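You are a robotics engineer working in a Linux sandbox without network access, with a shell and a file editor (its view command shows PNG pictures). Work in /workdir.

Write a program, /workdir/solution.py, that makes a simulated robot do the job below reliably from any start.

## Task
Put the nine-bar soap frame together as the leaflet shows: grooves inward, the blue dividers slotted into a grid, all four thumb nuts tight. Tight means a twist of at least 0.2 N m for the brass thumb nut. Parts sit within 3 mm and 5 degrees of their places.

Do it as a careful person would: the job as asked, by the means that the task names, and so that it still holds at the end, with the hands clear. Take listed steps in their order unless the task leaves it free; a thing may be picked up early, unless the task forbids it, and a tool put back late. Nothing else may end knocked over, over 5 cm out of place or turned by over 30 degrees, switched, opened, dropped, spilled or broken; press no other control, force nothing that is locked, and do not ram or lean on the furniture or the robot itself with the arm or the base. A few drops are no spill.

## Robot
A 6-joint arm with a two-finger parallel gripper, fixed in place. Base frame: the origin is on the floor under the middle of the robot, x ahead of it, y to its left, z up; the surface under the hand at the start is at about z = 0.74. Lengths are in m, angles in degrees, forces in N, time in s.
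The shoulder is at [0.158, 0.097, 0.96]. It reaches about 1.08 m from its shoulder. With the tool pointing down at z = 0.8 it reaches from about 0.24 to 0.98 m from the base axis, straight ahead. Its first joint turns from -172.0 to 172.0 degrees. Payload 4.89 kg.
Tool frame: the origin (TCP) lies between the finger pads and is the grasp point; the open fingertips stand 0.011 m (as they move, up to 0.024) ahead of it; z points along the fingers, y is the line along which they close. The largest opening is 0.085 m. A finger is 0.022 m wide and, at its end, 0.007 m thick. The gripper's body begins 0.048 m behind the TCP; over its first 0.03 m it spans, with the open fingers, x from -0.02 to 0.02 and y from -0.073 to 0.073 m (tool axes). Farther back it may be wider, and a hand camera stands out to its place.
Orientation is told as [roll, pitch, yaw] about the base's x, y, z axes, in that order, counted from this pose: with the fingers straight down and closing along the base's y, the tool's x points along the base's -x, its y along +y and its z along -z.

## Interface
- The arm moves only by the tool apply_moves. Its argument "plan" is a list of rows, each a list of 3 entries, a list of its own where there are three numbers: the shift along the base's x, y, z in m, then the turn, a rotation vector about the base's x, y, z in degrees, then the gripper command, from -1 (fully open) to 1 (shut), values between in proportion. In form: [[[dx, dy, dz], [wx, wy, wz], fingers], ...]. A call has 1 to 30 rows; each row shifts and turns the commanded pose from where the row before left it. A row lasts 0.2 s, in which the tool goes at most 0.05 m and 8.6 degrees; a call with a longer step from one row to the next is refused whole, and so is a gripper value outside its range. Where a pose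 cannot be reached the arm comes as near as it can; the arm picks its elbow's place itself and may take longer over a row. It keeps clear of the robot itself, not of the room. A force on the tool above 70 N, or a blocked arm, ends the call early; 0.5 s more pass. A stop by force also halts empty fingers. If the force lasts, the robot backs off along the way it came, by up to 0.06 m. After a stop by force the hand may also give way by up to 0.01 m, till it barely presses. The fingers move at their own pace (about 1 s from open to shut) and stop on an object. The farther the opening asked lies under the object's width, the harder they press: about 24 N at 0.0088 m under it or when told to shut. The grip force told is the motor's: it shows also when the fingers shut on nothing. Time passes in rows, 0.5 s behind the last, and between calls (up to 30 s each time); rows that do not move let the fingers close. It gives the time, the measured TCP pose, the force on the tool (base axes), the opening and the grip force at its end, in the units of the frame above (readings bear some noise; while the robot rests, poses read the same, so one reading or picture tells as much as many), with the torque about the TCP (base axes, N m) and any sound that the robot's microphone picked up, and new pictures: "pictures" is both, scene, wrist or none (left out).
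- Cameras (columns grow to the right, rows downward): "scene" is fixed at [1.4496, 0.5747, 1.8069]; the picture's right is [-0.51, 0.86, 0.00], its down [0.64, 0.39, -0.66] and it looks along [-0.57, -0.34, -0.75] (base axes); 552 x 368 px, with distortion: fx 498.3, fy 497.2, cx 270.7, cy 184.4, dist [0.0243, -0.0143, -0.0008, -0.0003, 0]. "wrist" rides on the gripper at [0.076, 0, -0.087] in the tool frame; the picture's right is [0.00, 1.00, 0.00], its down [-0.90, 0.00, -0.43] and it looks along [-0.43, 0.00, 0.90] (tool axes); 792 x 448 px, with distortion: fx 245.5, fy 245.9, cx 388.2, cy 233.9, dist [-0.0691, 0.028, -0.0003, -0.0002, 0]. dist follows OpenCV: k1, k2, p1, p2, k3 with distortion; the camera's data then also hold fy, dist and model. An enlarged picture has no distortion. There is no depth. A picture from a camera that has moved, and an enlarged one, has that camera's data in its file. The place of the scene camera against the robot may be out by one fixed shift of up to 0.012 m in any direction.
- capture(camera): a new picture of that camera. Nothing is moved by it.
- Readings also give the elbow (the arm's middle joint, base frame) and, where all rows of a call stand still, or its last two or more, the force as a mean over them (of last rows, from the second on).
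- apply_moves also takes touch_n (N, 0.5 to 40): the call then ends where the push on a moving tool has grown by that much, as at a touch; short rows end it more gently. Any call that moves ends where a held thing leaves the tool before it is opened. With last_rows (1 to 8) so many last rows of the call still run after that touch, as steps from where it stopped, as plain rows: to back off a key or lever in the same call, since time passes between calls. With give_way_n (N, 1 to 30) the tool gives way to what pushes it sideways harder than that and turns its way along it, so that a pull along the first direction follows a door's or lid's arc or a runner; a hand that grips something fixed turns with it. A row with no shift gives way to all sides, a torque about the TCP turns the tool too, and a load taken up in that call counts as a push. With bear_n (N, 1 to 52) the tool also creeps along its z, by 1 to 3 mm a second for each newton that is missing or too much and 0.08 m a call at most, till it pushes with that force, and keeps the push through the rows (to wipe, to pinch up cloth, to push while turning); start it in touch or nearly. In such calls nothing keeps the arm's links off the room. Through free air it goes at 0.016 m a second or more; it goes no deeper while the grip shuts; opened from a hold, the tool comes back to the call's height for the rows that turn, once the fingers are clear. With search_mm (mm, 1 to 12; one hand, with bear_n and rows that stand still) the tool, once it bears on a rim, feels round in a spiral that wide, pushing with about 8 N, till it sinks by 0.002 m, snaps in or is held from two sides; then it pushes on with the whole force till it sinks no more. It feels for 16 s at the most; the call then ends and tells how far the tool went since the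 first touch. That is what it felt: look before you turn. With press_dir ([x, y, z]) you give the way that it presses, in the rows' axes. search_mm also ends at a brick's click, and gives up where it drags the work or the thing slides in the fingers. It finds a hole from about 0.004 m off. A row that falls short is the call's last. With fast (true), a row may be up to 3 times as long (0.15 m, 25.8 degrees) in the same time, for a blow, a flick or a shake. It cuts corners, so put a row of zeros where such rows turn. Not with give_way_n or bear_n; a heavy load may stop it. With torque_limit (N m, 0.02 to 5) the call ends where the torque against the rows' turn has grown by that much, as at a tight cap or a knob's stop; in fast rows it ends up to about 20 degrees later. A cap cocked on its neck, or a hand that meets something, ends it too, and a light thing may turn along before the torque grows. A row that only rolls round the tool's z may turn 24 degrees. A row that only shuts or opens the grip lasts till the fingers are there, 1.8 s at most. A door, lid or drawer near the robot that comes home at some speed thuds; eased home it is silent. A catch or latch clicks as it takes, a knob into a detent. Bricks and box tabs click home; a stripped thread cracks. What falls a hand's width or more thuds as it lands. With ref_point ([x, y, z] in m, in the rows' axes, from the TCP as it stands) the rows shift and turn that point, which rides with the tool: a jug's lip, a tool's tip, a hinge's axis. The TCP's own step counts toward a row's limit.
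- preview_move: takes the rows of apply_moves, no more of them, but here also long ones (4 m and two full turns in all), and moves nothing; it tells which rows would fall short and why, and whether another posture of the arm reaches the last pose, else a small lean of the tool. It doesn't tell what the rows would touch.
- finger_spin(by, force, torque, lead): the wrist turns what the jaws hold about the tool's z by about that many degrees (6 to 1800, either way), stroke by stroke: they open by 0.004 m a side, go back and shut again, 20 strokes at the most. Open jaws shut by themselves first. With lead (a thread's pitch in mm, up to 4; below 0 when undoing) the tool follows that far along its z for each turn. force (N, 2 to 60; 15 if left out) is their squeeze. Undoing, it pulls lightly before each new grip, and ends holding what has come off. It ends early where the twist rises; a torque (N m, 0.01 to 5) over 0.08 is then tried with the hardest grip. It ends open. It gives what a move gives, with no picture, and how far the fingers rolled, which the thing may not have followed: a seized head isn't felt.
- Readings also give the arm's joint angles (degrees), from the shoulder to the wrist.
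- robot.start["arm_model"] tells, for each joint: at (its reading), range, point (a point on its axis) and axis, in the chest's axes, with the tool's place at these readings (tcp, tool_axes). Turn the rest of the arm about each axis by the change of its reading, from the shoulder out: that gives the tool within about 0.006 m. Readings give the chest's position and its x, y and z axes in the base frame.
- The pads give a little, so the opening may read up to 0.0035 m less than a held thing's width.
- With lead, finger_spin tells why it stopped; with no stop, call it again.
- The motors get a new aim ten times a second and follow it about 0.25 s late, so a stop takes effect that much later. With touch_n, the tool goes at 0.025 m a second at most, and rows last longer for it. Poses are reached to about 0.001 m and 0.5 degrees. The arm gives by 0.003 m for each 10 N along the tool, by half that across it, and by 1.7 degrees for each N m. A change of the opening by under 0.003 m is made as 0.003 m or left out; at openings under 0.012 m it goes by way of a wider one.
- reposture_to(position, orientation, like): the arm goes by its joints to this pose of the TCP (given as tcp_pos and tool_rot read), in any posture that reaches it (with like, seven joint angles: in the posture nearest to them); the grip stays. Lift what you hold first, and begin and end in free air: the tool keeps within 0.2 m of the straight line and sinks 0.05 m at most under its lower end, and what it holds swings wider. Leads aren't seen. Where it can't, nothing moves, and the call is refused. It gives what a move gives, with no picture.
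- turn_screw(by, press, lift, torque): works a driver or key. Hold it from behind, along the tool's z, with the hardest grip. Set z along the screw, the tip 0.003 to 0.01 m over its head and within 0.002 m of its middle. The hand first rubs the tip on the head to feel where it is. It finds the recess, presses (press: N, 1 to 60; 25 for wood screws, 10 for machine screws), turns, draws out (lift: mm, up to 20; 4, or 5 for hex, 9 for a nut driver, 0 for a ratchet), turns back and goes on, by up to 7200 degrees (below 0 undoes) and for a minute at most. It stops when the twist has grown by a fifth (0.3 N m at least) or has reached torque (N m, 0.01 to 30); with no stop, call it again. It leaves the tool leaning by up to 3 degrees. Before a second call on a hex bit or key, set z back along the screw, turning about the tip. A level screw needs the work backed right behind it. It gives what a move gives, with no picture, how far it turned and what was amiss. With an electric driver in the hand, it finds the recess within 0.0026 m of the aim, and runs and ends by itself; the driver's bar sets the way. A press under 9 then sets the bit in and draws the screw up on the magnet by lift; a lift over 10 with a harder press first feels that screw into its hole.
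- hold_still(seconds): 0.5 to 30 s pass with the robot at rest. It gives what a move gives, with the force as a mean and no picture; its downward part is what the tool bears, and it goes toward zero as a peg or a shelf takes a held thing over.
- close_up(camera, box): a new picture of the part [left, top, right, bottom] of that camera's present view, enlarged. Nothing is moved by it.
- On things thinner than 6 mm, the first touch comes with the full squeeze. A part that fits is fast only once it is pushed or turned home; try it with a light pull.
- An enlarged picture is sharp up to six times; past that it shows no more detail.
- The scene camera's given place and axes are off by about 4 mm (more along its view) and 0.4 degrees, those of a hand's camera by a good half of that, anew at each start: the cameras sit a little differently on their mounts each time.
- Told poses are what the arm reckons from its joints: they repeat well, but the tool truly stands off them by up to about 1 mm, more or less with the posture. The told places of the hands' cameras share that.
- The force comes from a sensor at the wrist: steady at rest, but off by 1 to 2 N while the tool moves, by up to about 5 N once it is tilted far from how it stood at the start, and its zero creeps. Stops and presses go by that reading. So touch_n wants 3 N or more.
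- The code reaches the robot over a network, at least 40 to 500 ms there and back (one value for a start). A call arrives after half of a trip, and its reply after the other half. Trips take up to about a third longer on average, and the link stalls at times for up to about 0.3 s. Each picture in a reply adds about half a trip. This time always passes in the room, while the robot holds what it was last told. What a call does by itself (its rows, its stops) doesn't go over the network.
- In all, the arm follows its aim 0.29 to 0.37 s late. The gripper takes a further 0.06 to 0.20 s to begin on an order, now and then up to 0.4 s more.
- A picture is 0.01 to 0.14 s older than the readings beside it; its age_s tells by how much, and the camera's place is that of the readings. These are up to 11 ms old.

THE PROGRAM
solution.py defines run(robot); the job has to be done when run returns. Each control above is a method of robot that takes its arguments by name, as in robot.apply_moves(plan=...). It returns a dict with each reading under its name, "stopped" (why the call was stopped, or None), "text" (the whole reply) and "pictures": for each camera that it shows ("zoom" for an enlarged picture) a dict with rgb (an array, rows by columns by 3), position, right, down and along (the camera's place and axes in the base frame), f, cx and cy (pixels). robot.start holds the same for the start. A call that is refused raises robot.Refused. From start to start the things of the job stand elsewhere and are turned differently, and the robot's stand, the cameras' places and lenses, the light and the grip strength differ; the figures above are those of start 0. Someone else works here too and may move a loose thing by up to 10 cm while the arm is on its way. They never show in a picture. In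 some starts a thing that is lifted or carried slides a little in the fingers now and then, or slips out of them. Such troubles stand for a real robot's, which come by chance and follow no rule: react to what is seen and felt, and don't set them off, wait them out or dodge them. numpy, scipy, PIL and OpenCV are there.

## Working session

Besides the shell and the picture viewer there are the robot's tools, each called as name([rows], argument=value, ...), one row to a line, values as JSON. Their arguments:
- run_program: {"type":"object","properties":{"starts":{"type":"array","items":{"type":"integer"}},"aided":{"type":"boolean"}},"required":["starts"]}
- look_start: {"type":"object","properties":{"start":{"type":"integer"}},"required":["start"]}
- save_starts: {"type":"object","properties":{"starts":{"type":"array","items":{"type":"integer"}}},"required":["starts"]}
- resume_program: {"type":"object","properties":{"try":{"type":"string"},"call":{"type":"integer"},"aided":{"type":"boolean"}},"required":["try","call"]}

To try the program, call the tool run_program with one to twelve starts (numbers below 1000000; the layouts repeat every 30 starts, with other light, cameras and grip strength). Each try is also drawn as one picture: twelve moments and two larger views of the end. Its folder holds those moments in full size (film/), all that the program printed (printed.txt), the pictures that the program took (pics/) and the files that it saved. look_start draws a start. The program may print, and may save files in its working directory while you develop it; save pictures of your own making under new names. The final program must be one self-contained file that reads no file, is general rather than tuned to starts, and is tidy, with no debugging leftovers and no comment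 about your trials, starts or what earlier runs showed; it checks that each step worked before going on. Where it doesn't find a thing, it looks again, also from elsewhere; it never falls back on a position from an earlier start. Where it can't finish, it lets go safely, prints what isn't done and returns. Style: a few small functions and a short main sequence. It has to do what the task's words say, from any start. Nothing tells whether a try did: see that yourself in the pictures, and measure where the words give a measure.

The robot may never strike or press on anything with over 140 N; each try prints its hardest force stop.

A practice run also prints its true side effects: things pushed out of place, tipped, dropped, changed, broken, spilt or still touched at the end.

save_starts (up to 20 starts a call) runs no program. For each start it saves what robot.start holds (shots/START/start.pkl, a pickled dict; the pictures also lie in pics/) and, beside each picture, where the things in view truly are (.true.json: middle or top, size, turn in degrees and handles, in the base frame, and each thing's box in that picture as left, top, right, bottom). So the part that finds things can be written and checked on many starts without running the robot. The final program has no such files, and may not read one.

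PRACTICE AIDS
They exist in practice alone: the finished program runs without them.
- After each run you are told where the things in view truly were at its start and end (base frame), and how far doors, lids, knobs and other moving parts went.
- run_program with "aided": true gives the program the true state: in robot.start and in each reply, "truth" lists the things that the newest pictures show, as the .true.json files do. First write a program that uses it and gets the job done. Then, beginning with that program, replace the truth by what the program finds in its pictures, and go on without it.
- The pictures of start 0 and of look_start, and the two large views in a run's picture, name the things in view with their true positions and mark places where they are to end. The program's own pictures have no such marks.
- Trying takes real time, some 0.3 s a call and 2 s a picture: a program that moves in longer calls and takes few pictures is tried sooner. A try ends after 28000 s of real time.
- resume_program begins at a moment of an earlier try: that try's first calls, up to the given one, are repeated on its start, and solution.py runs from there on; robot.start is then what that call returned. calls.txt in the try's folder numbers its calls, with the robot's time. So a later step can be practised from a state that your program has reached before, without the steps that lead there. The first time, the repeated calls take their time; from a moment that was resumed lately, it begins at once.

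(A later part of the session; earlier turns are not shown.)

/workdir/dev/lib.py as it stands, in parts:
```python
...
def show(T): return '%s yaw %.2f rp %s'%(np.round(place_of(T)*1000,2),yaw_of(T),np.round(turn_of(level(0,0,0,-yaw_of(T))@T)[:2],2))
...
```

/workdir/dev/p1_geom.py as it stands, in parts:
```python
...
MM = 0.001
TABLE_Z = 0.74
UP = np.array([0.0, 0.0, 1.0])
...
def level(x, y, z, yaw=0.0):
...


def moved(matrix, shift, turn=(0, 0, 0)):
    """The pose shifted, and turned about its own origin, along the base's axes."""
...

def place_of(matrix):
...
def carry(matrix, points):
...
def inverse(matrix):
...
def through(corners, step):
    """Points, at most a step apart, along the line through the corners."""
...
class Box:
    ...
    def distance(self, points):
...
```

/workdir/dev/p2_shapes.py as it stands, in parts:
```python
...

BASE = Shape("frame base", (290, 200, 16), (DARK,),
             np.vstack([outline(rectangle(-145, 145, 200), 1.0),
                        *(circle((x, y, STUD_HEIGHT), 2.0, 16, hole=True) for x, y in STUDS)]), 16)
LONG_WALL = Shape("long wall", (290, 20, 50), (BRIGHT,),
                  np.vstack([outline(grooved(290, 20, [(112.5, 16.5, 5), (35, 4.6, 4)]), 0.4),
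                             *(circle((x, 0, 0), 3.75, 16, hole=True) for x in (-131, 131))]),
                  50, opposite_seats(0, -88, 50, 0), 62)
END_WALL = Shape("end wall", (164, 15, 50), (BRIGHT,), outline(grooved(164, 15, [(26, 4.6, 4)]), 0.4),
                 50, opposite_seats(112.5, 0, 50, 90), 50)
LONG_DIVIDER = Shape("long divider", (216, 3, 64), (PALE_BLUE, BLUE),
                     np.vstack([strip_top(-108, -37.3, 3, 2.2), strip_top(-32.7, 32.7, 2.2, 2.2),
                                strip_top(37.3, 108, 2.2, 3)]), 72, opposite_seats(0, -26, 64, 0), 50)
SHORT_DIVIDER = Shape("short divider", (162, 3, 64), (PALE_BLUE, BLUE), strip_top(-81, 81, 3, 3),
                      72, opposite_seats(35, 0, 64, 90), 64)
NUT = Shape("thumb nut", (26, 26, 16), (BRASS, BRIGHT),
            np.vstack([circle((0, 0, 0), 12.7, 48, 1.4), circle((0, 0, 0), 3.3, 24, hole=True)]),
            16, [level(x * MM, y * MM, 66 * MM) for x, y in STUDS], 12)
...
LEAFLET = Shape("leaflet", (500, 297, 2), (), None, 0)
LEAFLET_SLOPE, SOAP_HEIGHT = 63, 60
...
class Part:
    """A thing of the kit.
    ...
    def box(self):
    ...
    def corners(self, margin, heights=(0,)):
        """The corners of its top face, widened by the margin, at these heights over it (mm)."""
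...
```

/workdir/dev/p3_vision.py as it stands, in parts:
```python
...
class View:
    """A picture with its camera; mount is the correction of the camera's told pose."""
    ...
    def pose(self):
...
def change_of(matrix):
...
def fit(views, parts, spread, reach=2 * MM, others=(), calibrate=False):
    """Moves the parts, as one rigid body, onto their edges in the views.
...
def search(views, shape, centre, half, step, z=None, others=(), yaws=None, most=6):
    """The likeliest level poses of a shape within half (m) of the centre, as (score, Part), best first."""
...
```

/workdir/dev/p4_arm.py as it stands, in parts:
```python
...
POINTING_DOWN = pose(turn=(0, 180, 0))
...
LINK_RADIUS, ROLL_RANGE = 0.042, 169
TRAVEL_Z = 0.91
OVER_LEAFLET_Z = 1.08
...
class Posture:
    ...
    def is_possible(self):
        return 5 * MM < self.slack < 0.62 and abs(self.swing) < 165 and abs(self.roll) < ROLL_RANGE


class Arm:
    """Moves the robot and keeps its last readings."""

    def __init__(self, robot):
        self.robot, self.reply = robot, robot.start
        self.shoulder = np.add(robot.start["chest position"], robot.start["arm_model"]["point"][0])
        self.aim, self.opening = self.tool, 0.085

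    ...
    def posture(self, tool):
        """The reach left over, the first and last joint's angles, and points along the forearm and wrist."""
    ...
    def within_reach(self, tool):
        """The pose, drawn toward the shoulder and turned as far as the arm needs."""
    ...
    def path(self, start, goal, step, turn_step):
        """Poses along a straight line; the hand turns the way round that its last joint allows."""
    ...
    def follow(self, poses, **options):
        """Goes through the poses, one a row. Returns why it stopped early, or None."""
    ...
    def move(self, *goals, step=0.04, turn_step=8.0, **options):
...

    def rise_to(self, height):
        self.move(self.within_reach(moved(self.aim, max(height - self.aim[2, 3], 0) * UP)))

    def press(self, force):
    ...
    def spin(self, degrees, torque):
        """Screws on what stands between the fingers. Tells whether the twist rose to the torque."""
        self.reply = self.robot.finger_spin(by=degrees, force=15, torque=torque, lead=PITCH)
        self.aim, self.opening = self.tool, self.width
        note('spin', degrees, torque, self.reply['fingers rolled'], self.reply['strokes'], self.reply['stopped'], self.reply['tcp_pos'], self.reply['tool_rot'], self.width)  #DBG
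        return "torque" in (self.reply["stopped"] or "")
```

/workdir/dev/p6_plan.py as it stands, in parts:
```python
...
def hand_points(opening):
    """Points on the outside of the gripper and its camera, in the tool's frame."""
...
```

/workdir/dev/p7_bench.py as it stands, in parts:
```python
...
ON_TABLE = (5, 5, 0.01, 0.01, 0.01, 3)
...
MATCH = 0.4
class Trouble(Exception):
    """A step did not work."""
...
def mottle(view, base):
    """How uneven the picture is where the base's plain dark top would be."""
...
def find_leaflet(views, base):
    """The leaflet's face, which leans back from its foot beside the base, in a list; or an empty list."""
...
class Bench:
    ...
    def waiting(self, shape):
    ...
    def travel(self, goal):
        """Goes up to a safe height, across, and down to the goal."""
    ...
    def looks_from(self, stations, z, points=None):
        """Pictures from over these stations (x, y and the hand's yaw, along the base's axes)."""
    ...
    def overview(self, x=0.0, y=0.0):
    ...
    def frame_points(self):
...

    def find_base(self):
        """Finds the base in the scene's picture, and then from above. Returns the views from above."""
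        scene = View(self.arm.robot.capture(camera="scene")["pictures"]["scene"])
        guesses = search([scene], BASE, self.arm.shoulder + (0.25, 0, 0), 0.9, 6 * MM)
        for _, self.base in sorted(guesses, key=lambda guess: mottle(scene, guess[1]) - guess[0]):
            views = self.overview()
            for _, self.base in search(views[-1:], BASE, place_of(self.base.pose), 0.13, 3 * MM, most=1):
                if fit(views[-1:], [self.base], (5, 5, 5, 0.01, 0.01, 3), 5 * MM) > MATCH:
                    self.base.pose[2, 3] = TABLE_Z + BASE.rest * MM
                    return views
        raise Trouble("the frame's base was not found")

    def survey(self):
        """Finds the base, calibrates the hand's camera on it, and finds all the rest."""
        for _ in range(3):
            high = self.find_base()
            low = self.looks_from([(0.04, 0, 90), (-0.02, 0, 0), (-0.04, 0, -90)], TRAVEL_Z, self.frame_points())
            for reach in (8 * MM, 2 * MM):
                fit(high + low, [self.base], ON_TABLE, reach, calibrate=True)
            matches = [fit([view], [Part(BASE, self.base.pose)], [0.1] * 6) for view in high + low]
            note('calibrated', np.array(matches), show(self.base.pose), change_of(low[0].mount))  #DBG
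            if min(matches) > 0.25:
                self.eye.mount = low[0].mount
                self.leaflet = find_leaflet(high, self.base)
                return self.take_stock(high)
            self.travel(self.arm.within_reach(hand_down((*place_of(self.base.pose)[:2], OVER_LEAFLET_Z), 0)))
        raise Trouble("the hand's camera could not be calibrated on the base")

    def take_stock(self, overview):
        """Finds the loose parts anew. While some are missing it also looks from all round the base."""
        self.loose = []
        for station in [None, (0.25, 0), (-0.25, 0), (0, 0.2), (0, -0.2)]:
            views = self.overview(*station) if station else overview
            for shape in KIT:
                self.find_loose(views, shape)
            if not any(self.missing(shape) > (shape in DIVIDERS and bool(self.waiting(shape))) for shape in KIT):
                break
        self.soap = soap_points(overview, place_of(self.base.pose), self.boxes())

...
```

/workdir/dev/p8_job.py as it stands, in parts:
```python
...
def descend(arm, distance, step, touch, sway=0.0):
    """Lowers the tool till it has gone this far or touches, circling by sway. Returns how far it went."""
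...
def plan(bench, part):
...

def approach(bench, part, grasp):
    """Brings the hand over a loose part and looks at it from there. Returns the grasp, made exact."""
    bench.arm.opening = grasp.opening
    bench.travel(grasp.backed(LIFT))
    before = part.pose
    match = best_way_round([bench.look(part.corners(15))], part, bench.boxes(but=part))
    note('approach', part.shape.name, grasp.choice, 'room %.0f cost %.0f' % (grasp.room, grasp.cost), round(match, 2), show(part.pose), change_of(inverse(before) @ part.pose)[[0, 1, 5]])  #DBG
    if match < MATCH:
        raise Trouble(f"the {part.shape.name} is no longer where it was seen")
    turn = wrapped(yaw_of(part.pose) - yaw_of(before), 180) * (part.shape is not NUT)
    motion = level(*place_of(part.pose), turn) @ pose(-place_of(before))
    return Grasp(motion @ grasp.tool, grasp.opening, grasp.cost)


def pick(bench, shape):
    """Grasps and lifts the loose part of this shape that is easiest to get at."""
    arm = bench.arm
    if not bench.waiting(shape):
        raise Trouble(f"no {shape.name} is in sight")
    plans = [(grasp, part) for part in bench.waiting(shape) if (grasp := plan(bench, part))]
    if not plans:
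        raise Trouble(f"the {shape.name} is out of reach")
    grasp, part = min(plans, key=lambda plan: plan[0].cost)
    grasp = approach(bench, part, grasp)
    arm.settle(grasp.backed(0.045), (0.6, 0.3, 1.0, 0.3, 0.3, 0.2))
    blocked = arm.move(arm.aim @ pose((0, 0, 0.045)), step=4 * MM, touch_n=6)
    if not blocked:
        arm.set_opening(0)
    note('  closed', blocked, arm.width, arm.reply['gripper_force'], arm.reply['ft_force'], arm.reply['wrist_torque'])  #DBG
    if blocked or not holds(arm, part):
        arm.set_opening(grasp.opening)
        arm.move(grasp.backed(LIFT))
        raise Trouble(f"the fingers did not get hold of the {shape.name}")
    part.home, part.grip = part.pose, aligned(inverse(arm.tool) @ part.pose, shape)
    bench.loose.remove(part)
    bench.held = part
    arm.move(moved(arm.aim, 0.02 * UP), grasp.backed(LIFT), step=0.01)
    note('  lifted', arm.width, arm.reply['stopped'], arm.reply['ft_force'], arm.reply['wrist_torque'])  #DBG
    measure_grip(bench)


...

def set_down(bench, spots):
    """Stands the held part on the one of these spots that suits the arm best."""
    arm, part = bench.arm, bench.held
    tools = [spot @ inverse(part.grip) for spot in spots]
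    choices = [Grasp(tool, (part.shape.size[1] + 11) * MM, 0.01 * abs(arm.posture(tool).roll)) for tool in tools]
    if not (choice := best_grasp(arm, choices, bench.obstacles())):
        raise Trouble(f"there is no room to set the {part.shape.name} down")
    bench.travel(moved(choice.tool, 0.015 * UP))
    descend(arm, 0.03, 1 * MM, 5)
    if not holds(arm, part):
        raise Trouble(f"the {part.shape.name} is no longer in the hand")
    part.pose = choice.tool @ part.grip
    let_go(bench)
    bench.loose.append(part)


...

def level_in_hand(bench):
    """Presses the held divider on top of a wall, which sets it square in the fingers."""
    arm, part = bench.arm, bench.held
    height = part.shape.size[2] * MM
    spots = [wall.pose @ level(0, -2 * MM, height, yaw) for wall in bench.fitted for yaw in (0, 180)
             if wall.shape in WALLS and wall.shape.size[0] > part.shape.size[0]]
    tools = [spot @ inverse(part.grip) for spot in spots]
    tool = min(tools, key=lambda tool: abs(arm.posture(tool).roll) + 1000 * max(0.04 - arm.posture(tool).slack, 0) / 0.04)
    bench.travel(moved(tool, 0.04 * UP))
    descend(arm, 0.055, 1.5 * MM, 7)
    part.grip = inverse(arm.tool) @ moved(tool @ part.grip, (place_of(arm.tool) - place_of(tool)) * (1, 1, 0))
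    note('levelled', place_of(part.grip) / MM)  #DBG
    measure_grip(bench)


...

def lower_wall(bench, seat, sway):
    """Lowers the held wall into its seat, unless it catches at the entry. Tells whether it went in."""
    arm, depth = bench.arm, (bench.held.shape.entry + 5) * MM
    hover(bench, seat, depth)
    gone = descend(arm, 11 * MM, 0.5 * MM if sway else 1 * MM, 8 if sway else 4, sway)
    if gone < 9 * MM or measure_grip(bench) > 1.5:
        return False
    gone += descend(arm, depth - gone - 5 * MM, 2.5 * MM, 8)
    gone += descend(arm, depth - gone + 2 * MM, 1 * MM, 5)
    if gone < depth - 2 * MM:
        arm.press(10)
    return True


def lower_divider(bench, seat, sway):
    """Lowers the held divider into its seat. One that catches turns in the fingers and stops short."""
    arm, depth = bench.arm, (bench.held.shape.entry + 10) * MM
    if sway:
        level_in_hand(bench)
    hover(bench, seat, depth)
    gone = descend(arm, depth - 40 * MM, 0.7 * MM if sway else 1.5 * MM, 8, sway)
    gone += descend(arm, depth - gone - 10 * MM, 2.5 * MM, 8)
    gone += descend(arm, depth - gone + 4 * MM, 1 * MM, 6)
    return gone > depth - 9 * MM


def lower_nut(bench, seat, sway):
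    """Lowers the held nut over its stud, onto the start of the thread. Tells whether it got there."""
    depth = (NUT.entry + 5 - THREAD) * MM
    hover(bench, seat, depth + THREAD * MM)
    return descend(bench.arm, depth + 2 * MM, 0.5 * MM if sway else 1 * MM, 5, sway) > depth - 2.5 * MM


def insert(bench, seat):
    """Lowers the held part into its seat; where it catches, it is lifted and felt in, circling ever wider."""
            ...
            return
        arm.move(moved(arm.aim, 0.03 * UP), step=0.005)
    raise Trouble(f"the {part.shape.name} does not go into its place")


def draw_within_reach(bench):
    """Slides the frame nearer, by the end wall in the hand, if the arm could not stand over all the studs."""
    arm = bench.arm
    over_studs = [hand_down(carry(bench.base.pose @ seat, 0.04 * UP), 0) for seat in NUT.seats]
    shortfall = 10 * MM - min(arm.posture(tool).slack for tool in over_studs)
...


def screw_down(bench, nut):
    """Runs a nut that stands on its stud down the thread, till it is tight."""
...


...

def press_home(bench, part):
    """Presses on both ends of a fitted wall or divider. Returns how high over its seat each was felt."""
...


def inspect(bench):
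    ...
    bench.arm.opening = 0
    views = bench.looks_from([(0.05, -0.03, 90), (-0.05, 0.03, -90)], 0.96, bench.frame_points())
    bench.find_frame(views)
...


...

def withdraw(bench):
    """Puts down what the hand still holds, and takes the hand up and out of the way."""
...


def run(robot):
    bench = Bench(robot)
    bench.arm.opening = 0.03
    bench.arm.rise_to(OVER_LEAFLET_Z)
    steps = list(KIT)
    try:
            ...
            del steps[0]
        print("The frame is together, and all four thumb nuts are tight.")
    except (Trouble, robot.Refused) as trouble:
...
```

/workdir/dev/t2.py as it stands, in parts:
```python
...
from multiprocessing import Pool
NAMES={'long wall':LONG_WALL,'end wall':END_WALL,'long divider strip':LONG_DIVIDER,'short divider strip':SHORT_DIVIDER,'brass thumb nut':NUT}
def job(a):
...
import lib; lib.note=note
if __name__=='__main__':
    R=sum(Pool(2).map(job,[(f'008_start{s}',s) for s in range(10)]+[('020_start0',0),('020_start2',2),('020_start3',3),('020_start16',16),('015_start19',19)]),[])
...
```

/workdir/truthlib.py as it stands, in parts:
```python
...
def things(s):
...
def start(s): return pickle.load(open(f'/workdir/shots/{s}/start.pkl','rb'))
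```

```bash
cd /workdir/dev; python3 - <<'E'
p='p7_bench.py'; s=open(p).read()
a=s.index('    def find_base(self)'); b=s.index('    def take_stock(')
s=s[:a]+'''    def find_base(self):
        """Finds the base in the scene's picture, and then from above. Returns the views from above, or None."""
        scene = View(self.arm.robot.capture(camera="scene")["pictures"]["scene"])
        hits = search([scene], BASE, self.arm.shoulder + (0.25, 0, 0), 0.9, 6 * MM)
        guesses = [part for _, part in sorted(hits, key=lambda hit: mottle(scene, hit[1]) - hit[0])]
        for self.base in ([self.base] if self.base else []) + guesses:
            views = self.overview()
            for _, self.base in search(views[-1:], BASE, place_of(self.base.pose), 0.13, 3 * MM, most=1):
                if fit(views[-1:], [self.base], (5, 5, 5, 0.01, 0.01, 3), 5 * MM) > MATCH:
                    self.base.pose[2, 3] = TABLE_Z + BASE.rest * MM
                    return views
        return None

    def calibrate(self, high):
        """Fits the mount of the hand's camera to these views of the base and to closer ones."""
        low = self.looks_from([(0.04, 0, 90), (-0.02, 0, 0), (-0.04, 0, -90)], TRAVEL_Z, self.frame_points())
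        for reach in (8 * MM, 2 * MM):
            fit(high + low, [self.base], ON_TABLE, reach, calibrate=True)
        match = min(fit([view], [Part(BASE, self.base.pose)], [0.1] * 6) for view in high + low)
        note('calibrated', round(match, 2), show(self.base.pose), change_of(low[0].mount))  #DBG
        self.eye.mount = low[0].mount if match > 0.25 else np.eye(4)
        return match > 0.25

    def survey(self):
        """Finds the base, calibrates the hand's camera on it, and finds all the rest."""
        for _ in range(3):
            self.arm.rise_to(OVER_LEAFLET_Z)
            if (views := self.find_base()) and self.calibrate(views):
                self.leaflet = find_leaflet(views, self.base)
                return self.take_stock(views)
        raise Trouble("the frame's base was not found")

'''+s[b:]
open(p,'w').write(s)
p='p8_job.py'; s=open(p).read()
s=s.replace('''    if not bench.waiting(shape):
        raise Trouble(f"no {shape.name} is in sight")
    plans = [(grasp, part) for part in bench.waiting(shape) if (grasp := plan(bench, part))]
    if not plans:
        raise Trouble(f"the {shape.name} is out of reach")
''','''    if not bench.waiting(shape):
        bench.take_stock(bench.overview())
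    plans = [(grasp, part) for part in bench.waiting(shape) if (grasp := plan(bench, part))]
    if not plans:
        raise Trouble(f"no {shape.name} is to be seen within reach")
''')
s=s.replace('''    tools = [spot @ inverse(part.grip) for spot in spots]
    tool = min(tools, key=lambda tool: abs(arm.posture(tool).roll) + 1000 * max(0.04 - arm.posture(tool).slack, 0) / 0.04)
    bench.travel(moved(tool, 0.04 * UP))
    descend(arm, 0.055, 1.5 * MM, 7)
    part.grip = inverse(arm.tool) @ moved(tool @ part.grip, (place_of(arm.tool) - place_of(tool)) * (1, 1, 0))
''','''    spot = max(spots, key=lambda spot: arm.posture(moved(spot, 0.07 * UP) @ inverse(part.grip)).ease())
    bench.travel(moved(spot, 0.07 * UP) @ inverse(part.grip))
    descend(arm, 0.085, 1.5 * MM, 7)
    part.grip = inverse(arm.tool) @ spot
''')
s=s.replace("        arm.move(moved(arm.aim, 0.03 * UP), step=0.005)\n","        arm.rise_to(TRAVEL_Z + 0.03, step=0.005)\n")
s=s.replace("[(0.05, -0.03, 90), (-0.05, 0.03, -90)]","[(0.05, 0.03, 90), (-0.05, -0.03, -90)]")
s=s.replace("seat, 0.04 * UP), 0) for seat in NUT","seat, 0.045 * UP), 0) for seat in NUT")
s=s.replace("    bench.arm.opening = 0.03\n    bench.arm.rise_to(OVER_LEAFLET_Z)\n","")
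open(p,'w').write(s)
p='p4_arm.py'; s=open(p).read()
s=s.replace('''    def rise_to(self, height):
        self.move(self.within_reach(moved(self.aim, max(height - self.aim[2, 3], 0) * UP)))
''','''    def rise_to(self, height, step=0.04):
        """Goes straight up as far as the arm reaches, and on to this height."""
        rises = np.arange(0, max(height - self.aim[2, 3], 0) + MM, step)
        self.follow([self.within_reach(moved(self.aim, rise * UP)) for rise in rises])
''')
s=s.replace('''abs(self.roll) < ROLL_RANGE

''','''abs(self.roll) < ROLL_RANGE

    def ease(self):
        return self.is_possible(), -abs(self.roll)

''',1)
s=s.replace("self.aim, self.opening = self.tool, 0.085","self.aim, self.opening = self.tool, 0.03")
s=s.replace('''        """Goes straight up as far as the arm reaches, and on to this height."""
        rises = np.arange(0, max(height - self.aim[2, 3], 0) + MM, step)
''','''        """Goes up to this height: straight, as far as the arm reaches."""
        way = max(height - self.aim[2, 3], 0)
        rises = [*np.linspace(0, way, int(way / step) + 2)[1:], way, way]
''')
open(p,'w').write(s)
E
cat > fake.py <<'E'
import sys; sys.path.insert(0,'..')
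import lib; from lib import *; from truthlib import *
from multiprocessing import Pool
NAMES={'long wall':LONG_WALL,'end wall':END_WALL,'long divider strip':LONG_DIVIDER,'short divider strip':SHORT_DIVIDER,'brass thumb nut':NUT,'frame base':BASE}
LEAF={1:(.759,-.294,173),4:(.789,-.287,173),6:(.788,-.346,-179),7:(.829,-.302,-176),9:(.884,-.478,180)}
class Fake:
    class Refused(Exception): pass
    def __init__(s,k):
        s.start=start(k); s.r=dict(s.start); s.T=Arm(s).tool; s.t=0; s.worst={}; s.bench=None; s.calls=0
    def reply(s,stopped=None,**k):
        s.calls+=1
        return dict(tcp_pos=place_of(s.T).copy(),tool_rot=Rotation.from_matrix((s.T@POINTING_DOWN)[:3,:3]).as_euler('xyz',degrees=True),grip_width=s.w,stopped=stopped,gripper_force=0,ft_force=0,wrist_torque=0,**k)
    def rec(s,key,v,tag):
        if v<s.worst.get(key,(9,))[0]: s.worst[key]=(v,tag)
    def apply_moves(s,plan,**o):
        assert 1<=len(plan)<=30
        b=s.bench; fn=[f.name for f in __import__('traceback').extract_stack()]; tag=[f for f in fn if f in('approach','pick','hover','set_down','inspect','screw_down','survey','press_home','level_in_hand','lower_wall','lower_divider','lower_nut','let_go','withdraw')][-1]
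        for sh,tu,g in plan:
            assert np.linalg.norm(sh)<=.05 and np.linalg.norm(tu)<=8.6,(sh,tu)
            s.T=moved(s.T,sh,tu); s.t+=.2
            s.w=.0425*(1-g)
            if g==1 and (b.held or tag=='pick'): s.w=(b.held.shape if b.held else s.shape).size[1]*MM
            p=b.arm.posture(s.T); s.rec('slack',p.slack,tag); s.rec('roll',(172-abs(p.roll))/1000,tag)
            pts=carry(s.T,hand_points(s.w))
            if s.leaf:
                s.rec('leaf',s.leaf.distance(pts).min(),tag); s.rec('leaflink',s.leaf.distance(p.links).min()-LINK_RADIUS,tag)
            if b.held:
                h=Part(b.held.shape,s.T@b.held.grip); hp=h.corners(0,(0,-h.shape.size[2])); hp=np.vstack([through([hp[i],hp[j]],.01) for i,j in((1,5),(3,7),(1,3),(5,7))])
                if s.leaf: s.rec('leafheld',s.leaf.distance(hp).min(),tag+' '+h.shape.name)
                for o_ in b.loose: s.rec('held-loose',o_.box().distance(hp).min(),tag+' '+h.shape.name)
                if 'travel' in fn:
                    for o_ in b.fitted: s.rec('held-fitted',o_.box().distance(hp).min(),tag+' '+h.shape.name)
            if 'travel' in fn:
                for o_ in b.loose+b.fitted: s.rec('hand',o_.box().distance(pts).min(),tag)
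        s.t+=.9
        return s.reply()
    def finger_spin(s,**k): s.w=.039; return s.reply('rose to the torque asked',**{'fingers rolled':0,'strokes':0})
    def capture(s,camera): return s.start
    def close_up(s,camera,box):
        assert box[2]>box[0] and box[3]>box[1] and min(box)>=0 and box[2]<=792 and box[3]<=448,box
        c=s.T@s.bench.eye.seat; s.t+=.3
        return {'pictures':{'zoom':dict(rgb=np.zeros((8,8,3)),position=c[:3,3],right=c[:3,0],down=c[:3,1],along=c[:3,2],f=300,cx=4,cy=4)}}
def job(k):
    th=things(k); R=Fake(k); out=[]
    def parts(shape): return [Part(shape,level(*t['centre'][:2],TABLE_Z+shape.rest*MM,t['yaw'])) for t in th if NAMES.get(t['name']) is shape]
    L=[(*t['centre'][:2],t['yaw']) for t in th if t['name']=='leaflet'] or ([LEAF[k]] if k in LEAF else [])
    face=pose(turn=(LEAFLET_SLOPE,0,0))@pose((0,LEAFLET.size[1]*MM/2,0))
    leaf=[Part(LEAFLET,level(x,y,TABLE_Z,yaw)@pose((0,-.0965,0))@face) for x,y,yaw in L]; R.leaf=leaf[0].box() if leaf else None
    lib.fit=lambda *a,**k:1.0; lib.mottle=lambda *a:0; lib.find_leaflet=lambda *a:leaf; lib.soap_points=lambda *a:np.zeros((0,3))
    lib.search=lambda views,shape,*a,**k:[(1,p) for p in parts(shape)]
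    def note(*a):
        if a[0]=='approach': out.append('%s%s'%(a[1][0]+a[1].split()[1][0],'' if not any(a[2][1:]) or 'div' in a[1] and not a[2][3] else str(a[2][1:])+a[3]))
        if a[0] in('dragged','TROUBLE'): out.append(str(a[:2]))
    lib.note=note; lib.print=lambda *a:None if 'together' in a[0] else out.append(' '.join(map(str,a))[:80])
    B=lib.Bench; pk=lib.pick
    def bench(r): R.bench=B(r); R.w=.03; return R.bench
    def pick(b,shape): R.shape=shape; pk(b,shape)
    lib.Bench=bench; lib.pick=pick
    try: lib.run(R)
    finally: lib.Bench=B; lib.pick=pk
    return '%d t=%.0f n=%d %s\n      %s'%(k,R.t,R.calls,' '.join(out),' '.join('%s %.0f(%s)'%(a,v/MM,t) for a,(v,t) in R.worst.items() if v<{'slack':.003,'roll':.002}.get(a,.008)))
if __name__=='__main__':
    for o in Pool(2).imap(job,[int(a) for a in sys.argv[1:]] or range(30)): print(o.rstrip(),flush=True)
E
time python3 fake.py 2>&1 | cut -c1-330
```

```text
0 t=513 n=175 lw lw(15, 8, 0)room 46 cost 11 ew ew ld ld sd sd tn tn tn tn
1 t=574 n=195 lw(0, -4, 0)room 48 cost 4 lw(45, -44, 6)room 6 cost 60 lw(0, 4, 0)room 16 cost 4 ew ew(-15, 0, 6)room 7 cost 10 ew ld ld sd sd tn tn tn tn(0, 0, 25)room 23 cost 18
      held-fitted -9(set_down long wall)
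2 t=538 n=185 lw lw(0, 8, 0)room 46 cost 8 ew(-30, 0, 0)room 7 cost 9 ew ew(0, -28, 0)room 18 cost 28 ld ld sd sd tn tn tn tn
3 t=538 n=185 lw(0, -16, 0)room 41 cost 16 lw(0, 36, 0)room 20 cost 36 lw ew ew ld ld sd sd tn tn tn tn
4 t=544 n=184 lw(0, -8, 0)room 46 cost 8 lw(0, -28, 0)room 30 cost 28 lw ew ew ld ld sd sd tn tn tn tn
5 t=567 n=194 lw lw(30, -20, 0)room 8 cost 28 lw(15, 0, 0)room 17 cost 3 ew(0, 8, 0)room 47 cost 8 ew(-45, 0, 0)room 12 cost 9 ew ld ld sd sd tn tn tn tn
multiprocessing.pool.RemoteTraceback: 
"""
Traceback (most recent call last):
  File "/workdir/dev/fake.py", line 59, in job
    try: lib.run(R)
         ~~~~~~~^^^
  File "<string>", line 1296, in run
  File "<string>", line 1269, in complete
  File "<string>", line 1259, in start_afresh
  File "<string>", line 839, in overview
  File "<string>", line 834, in looks_from
  File "<string>", line 816, in travel
  File "<string>", line 557, in move
  File "<string>", line 547, in follow
  File "/workdir/dev/fake.py", line 17, in apply_moves
    b=s.bench; fn=[f.name for f in __import__('traceback').extract_stack()]; tag=[f for f in fn if f in('approach','pick','hover','set_down','inspect','screw_down','survey','press_home','level_in_hand','lower_wall','lower_divider','lower_nut','let_go','withdraw')][-1]
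                                                                                 ~~~~~~~~~~~~~~~~~~~~~~~~~~~~~~~~~~~~~~~~~~~~~~~~~~~~~~~~~~~~~~~~~~~~~~~~~~~~~~~~~~~~~~~~~~~~~~~~~~~~~~~~~~~~~~~~~~~~~~~~~~~~~~~~~~~~~~~~~~~~~~~~~~~~~~~~~~~~~~~~~~~~~~~~~~~~~~~~~~~~~~~^^^^
IndexError: list index out of range
"""

The above exception was the direct cause of the following exception:

Traceback (most recent call last):
  File "/workdir/dev/fake.py", line 63, in <module>
    for o in Pool(2).imap(job,[int(a) for a in sys.argv[1:]] or range(30)): print(o.rstrip(),flush=True)
             ~~~~~~~~~~~~^^^^^^^^^^^^^^^^^^^^^^^^^^^^^^^^^^^^^^^^^^^^^^^^^
IndexError: list index out of range
real	3m0.875s
user	5m58.363s
sys	0m0.242s
```

```bash
cd /workdir; ls; wc -l dev/*.py
```

```text
dev
lay.py
lg.sh
mont.py
pics
runs
shots
solution.py
start0
summ.py
summ.txt
truthlib.py
    7 dev/build.py
   63 dev/fake.py
   38 dev/lib.py
  107 dev/p1_geom.py
  127 dev/p2_shapes.py
  215 dev/p3_vision.py
  153 dev/p4_arm.py
   43 dev/p5_cam.py
   84 dev/p6_plan.py
  212 dev/p7_bench.py
  360 dev/p8_job.py
   25 dev/pic.py
   30 dev/t1.py
   32 dev/t2.py
   14 dev/t3.py
    9 dev/t4.py
   26 dev/t5.py
   23 dev/t6.py
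   12 dev/t7.py
   30 dev/t8.py
   15 dev/t9.py
   32 dev/x_log.py
   14 dev/x_q.py
   38 dev/x_survey.py
 1709 total
```

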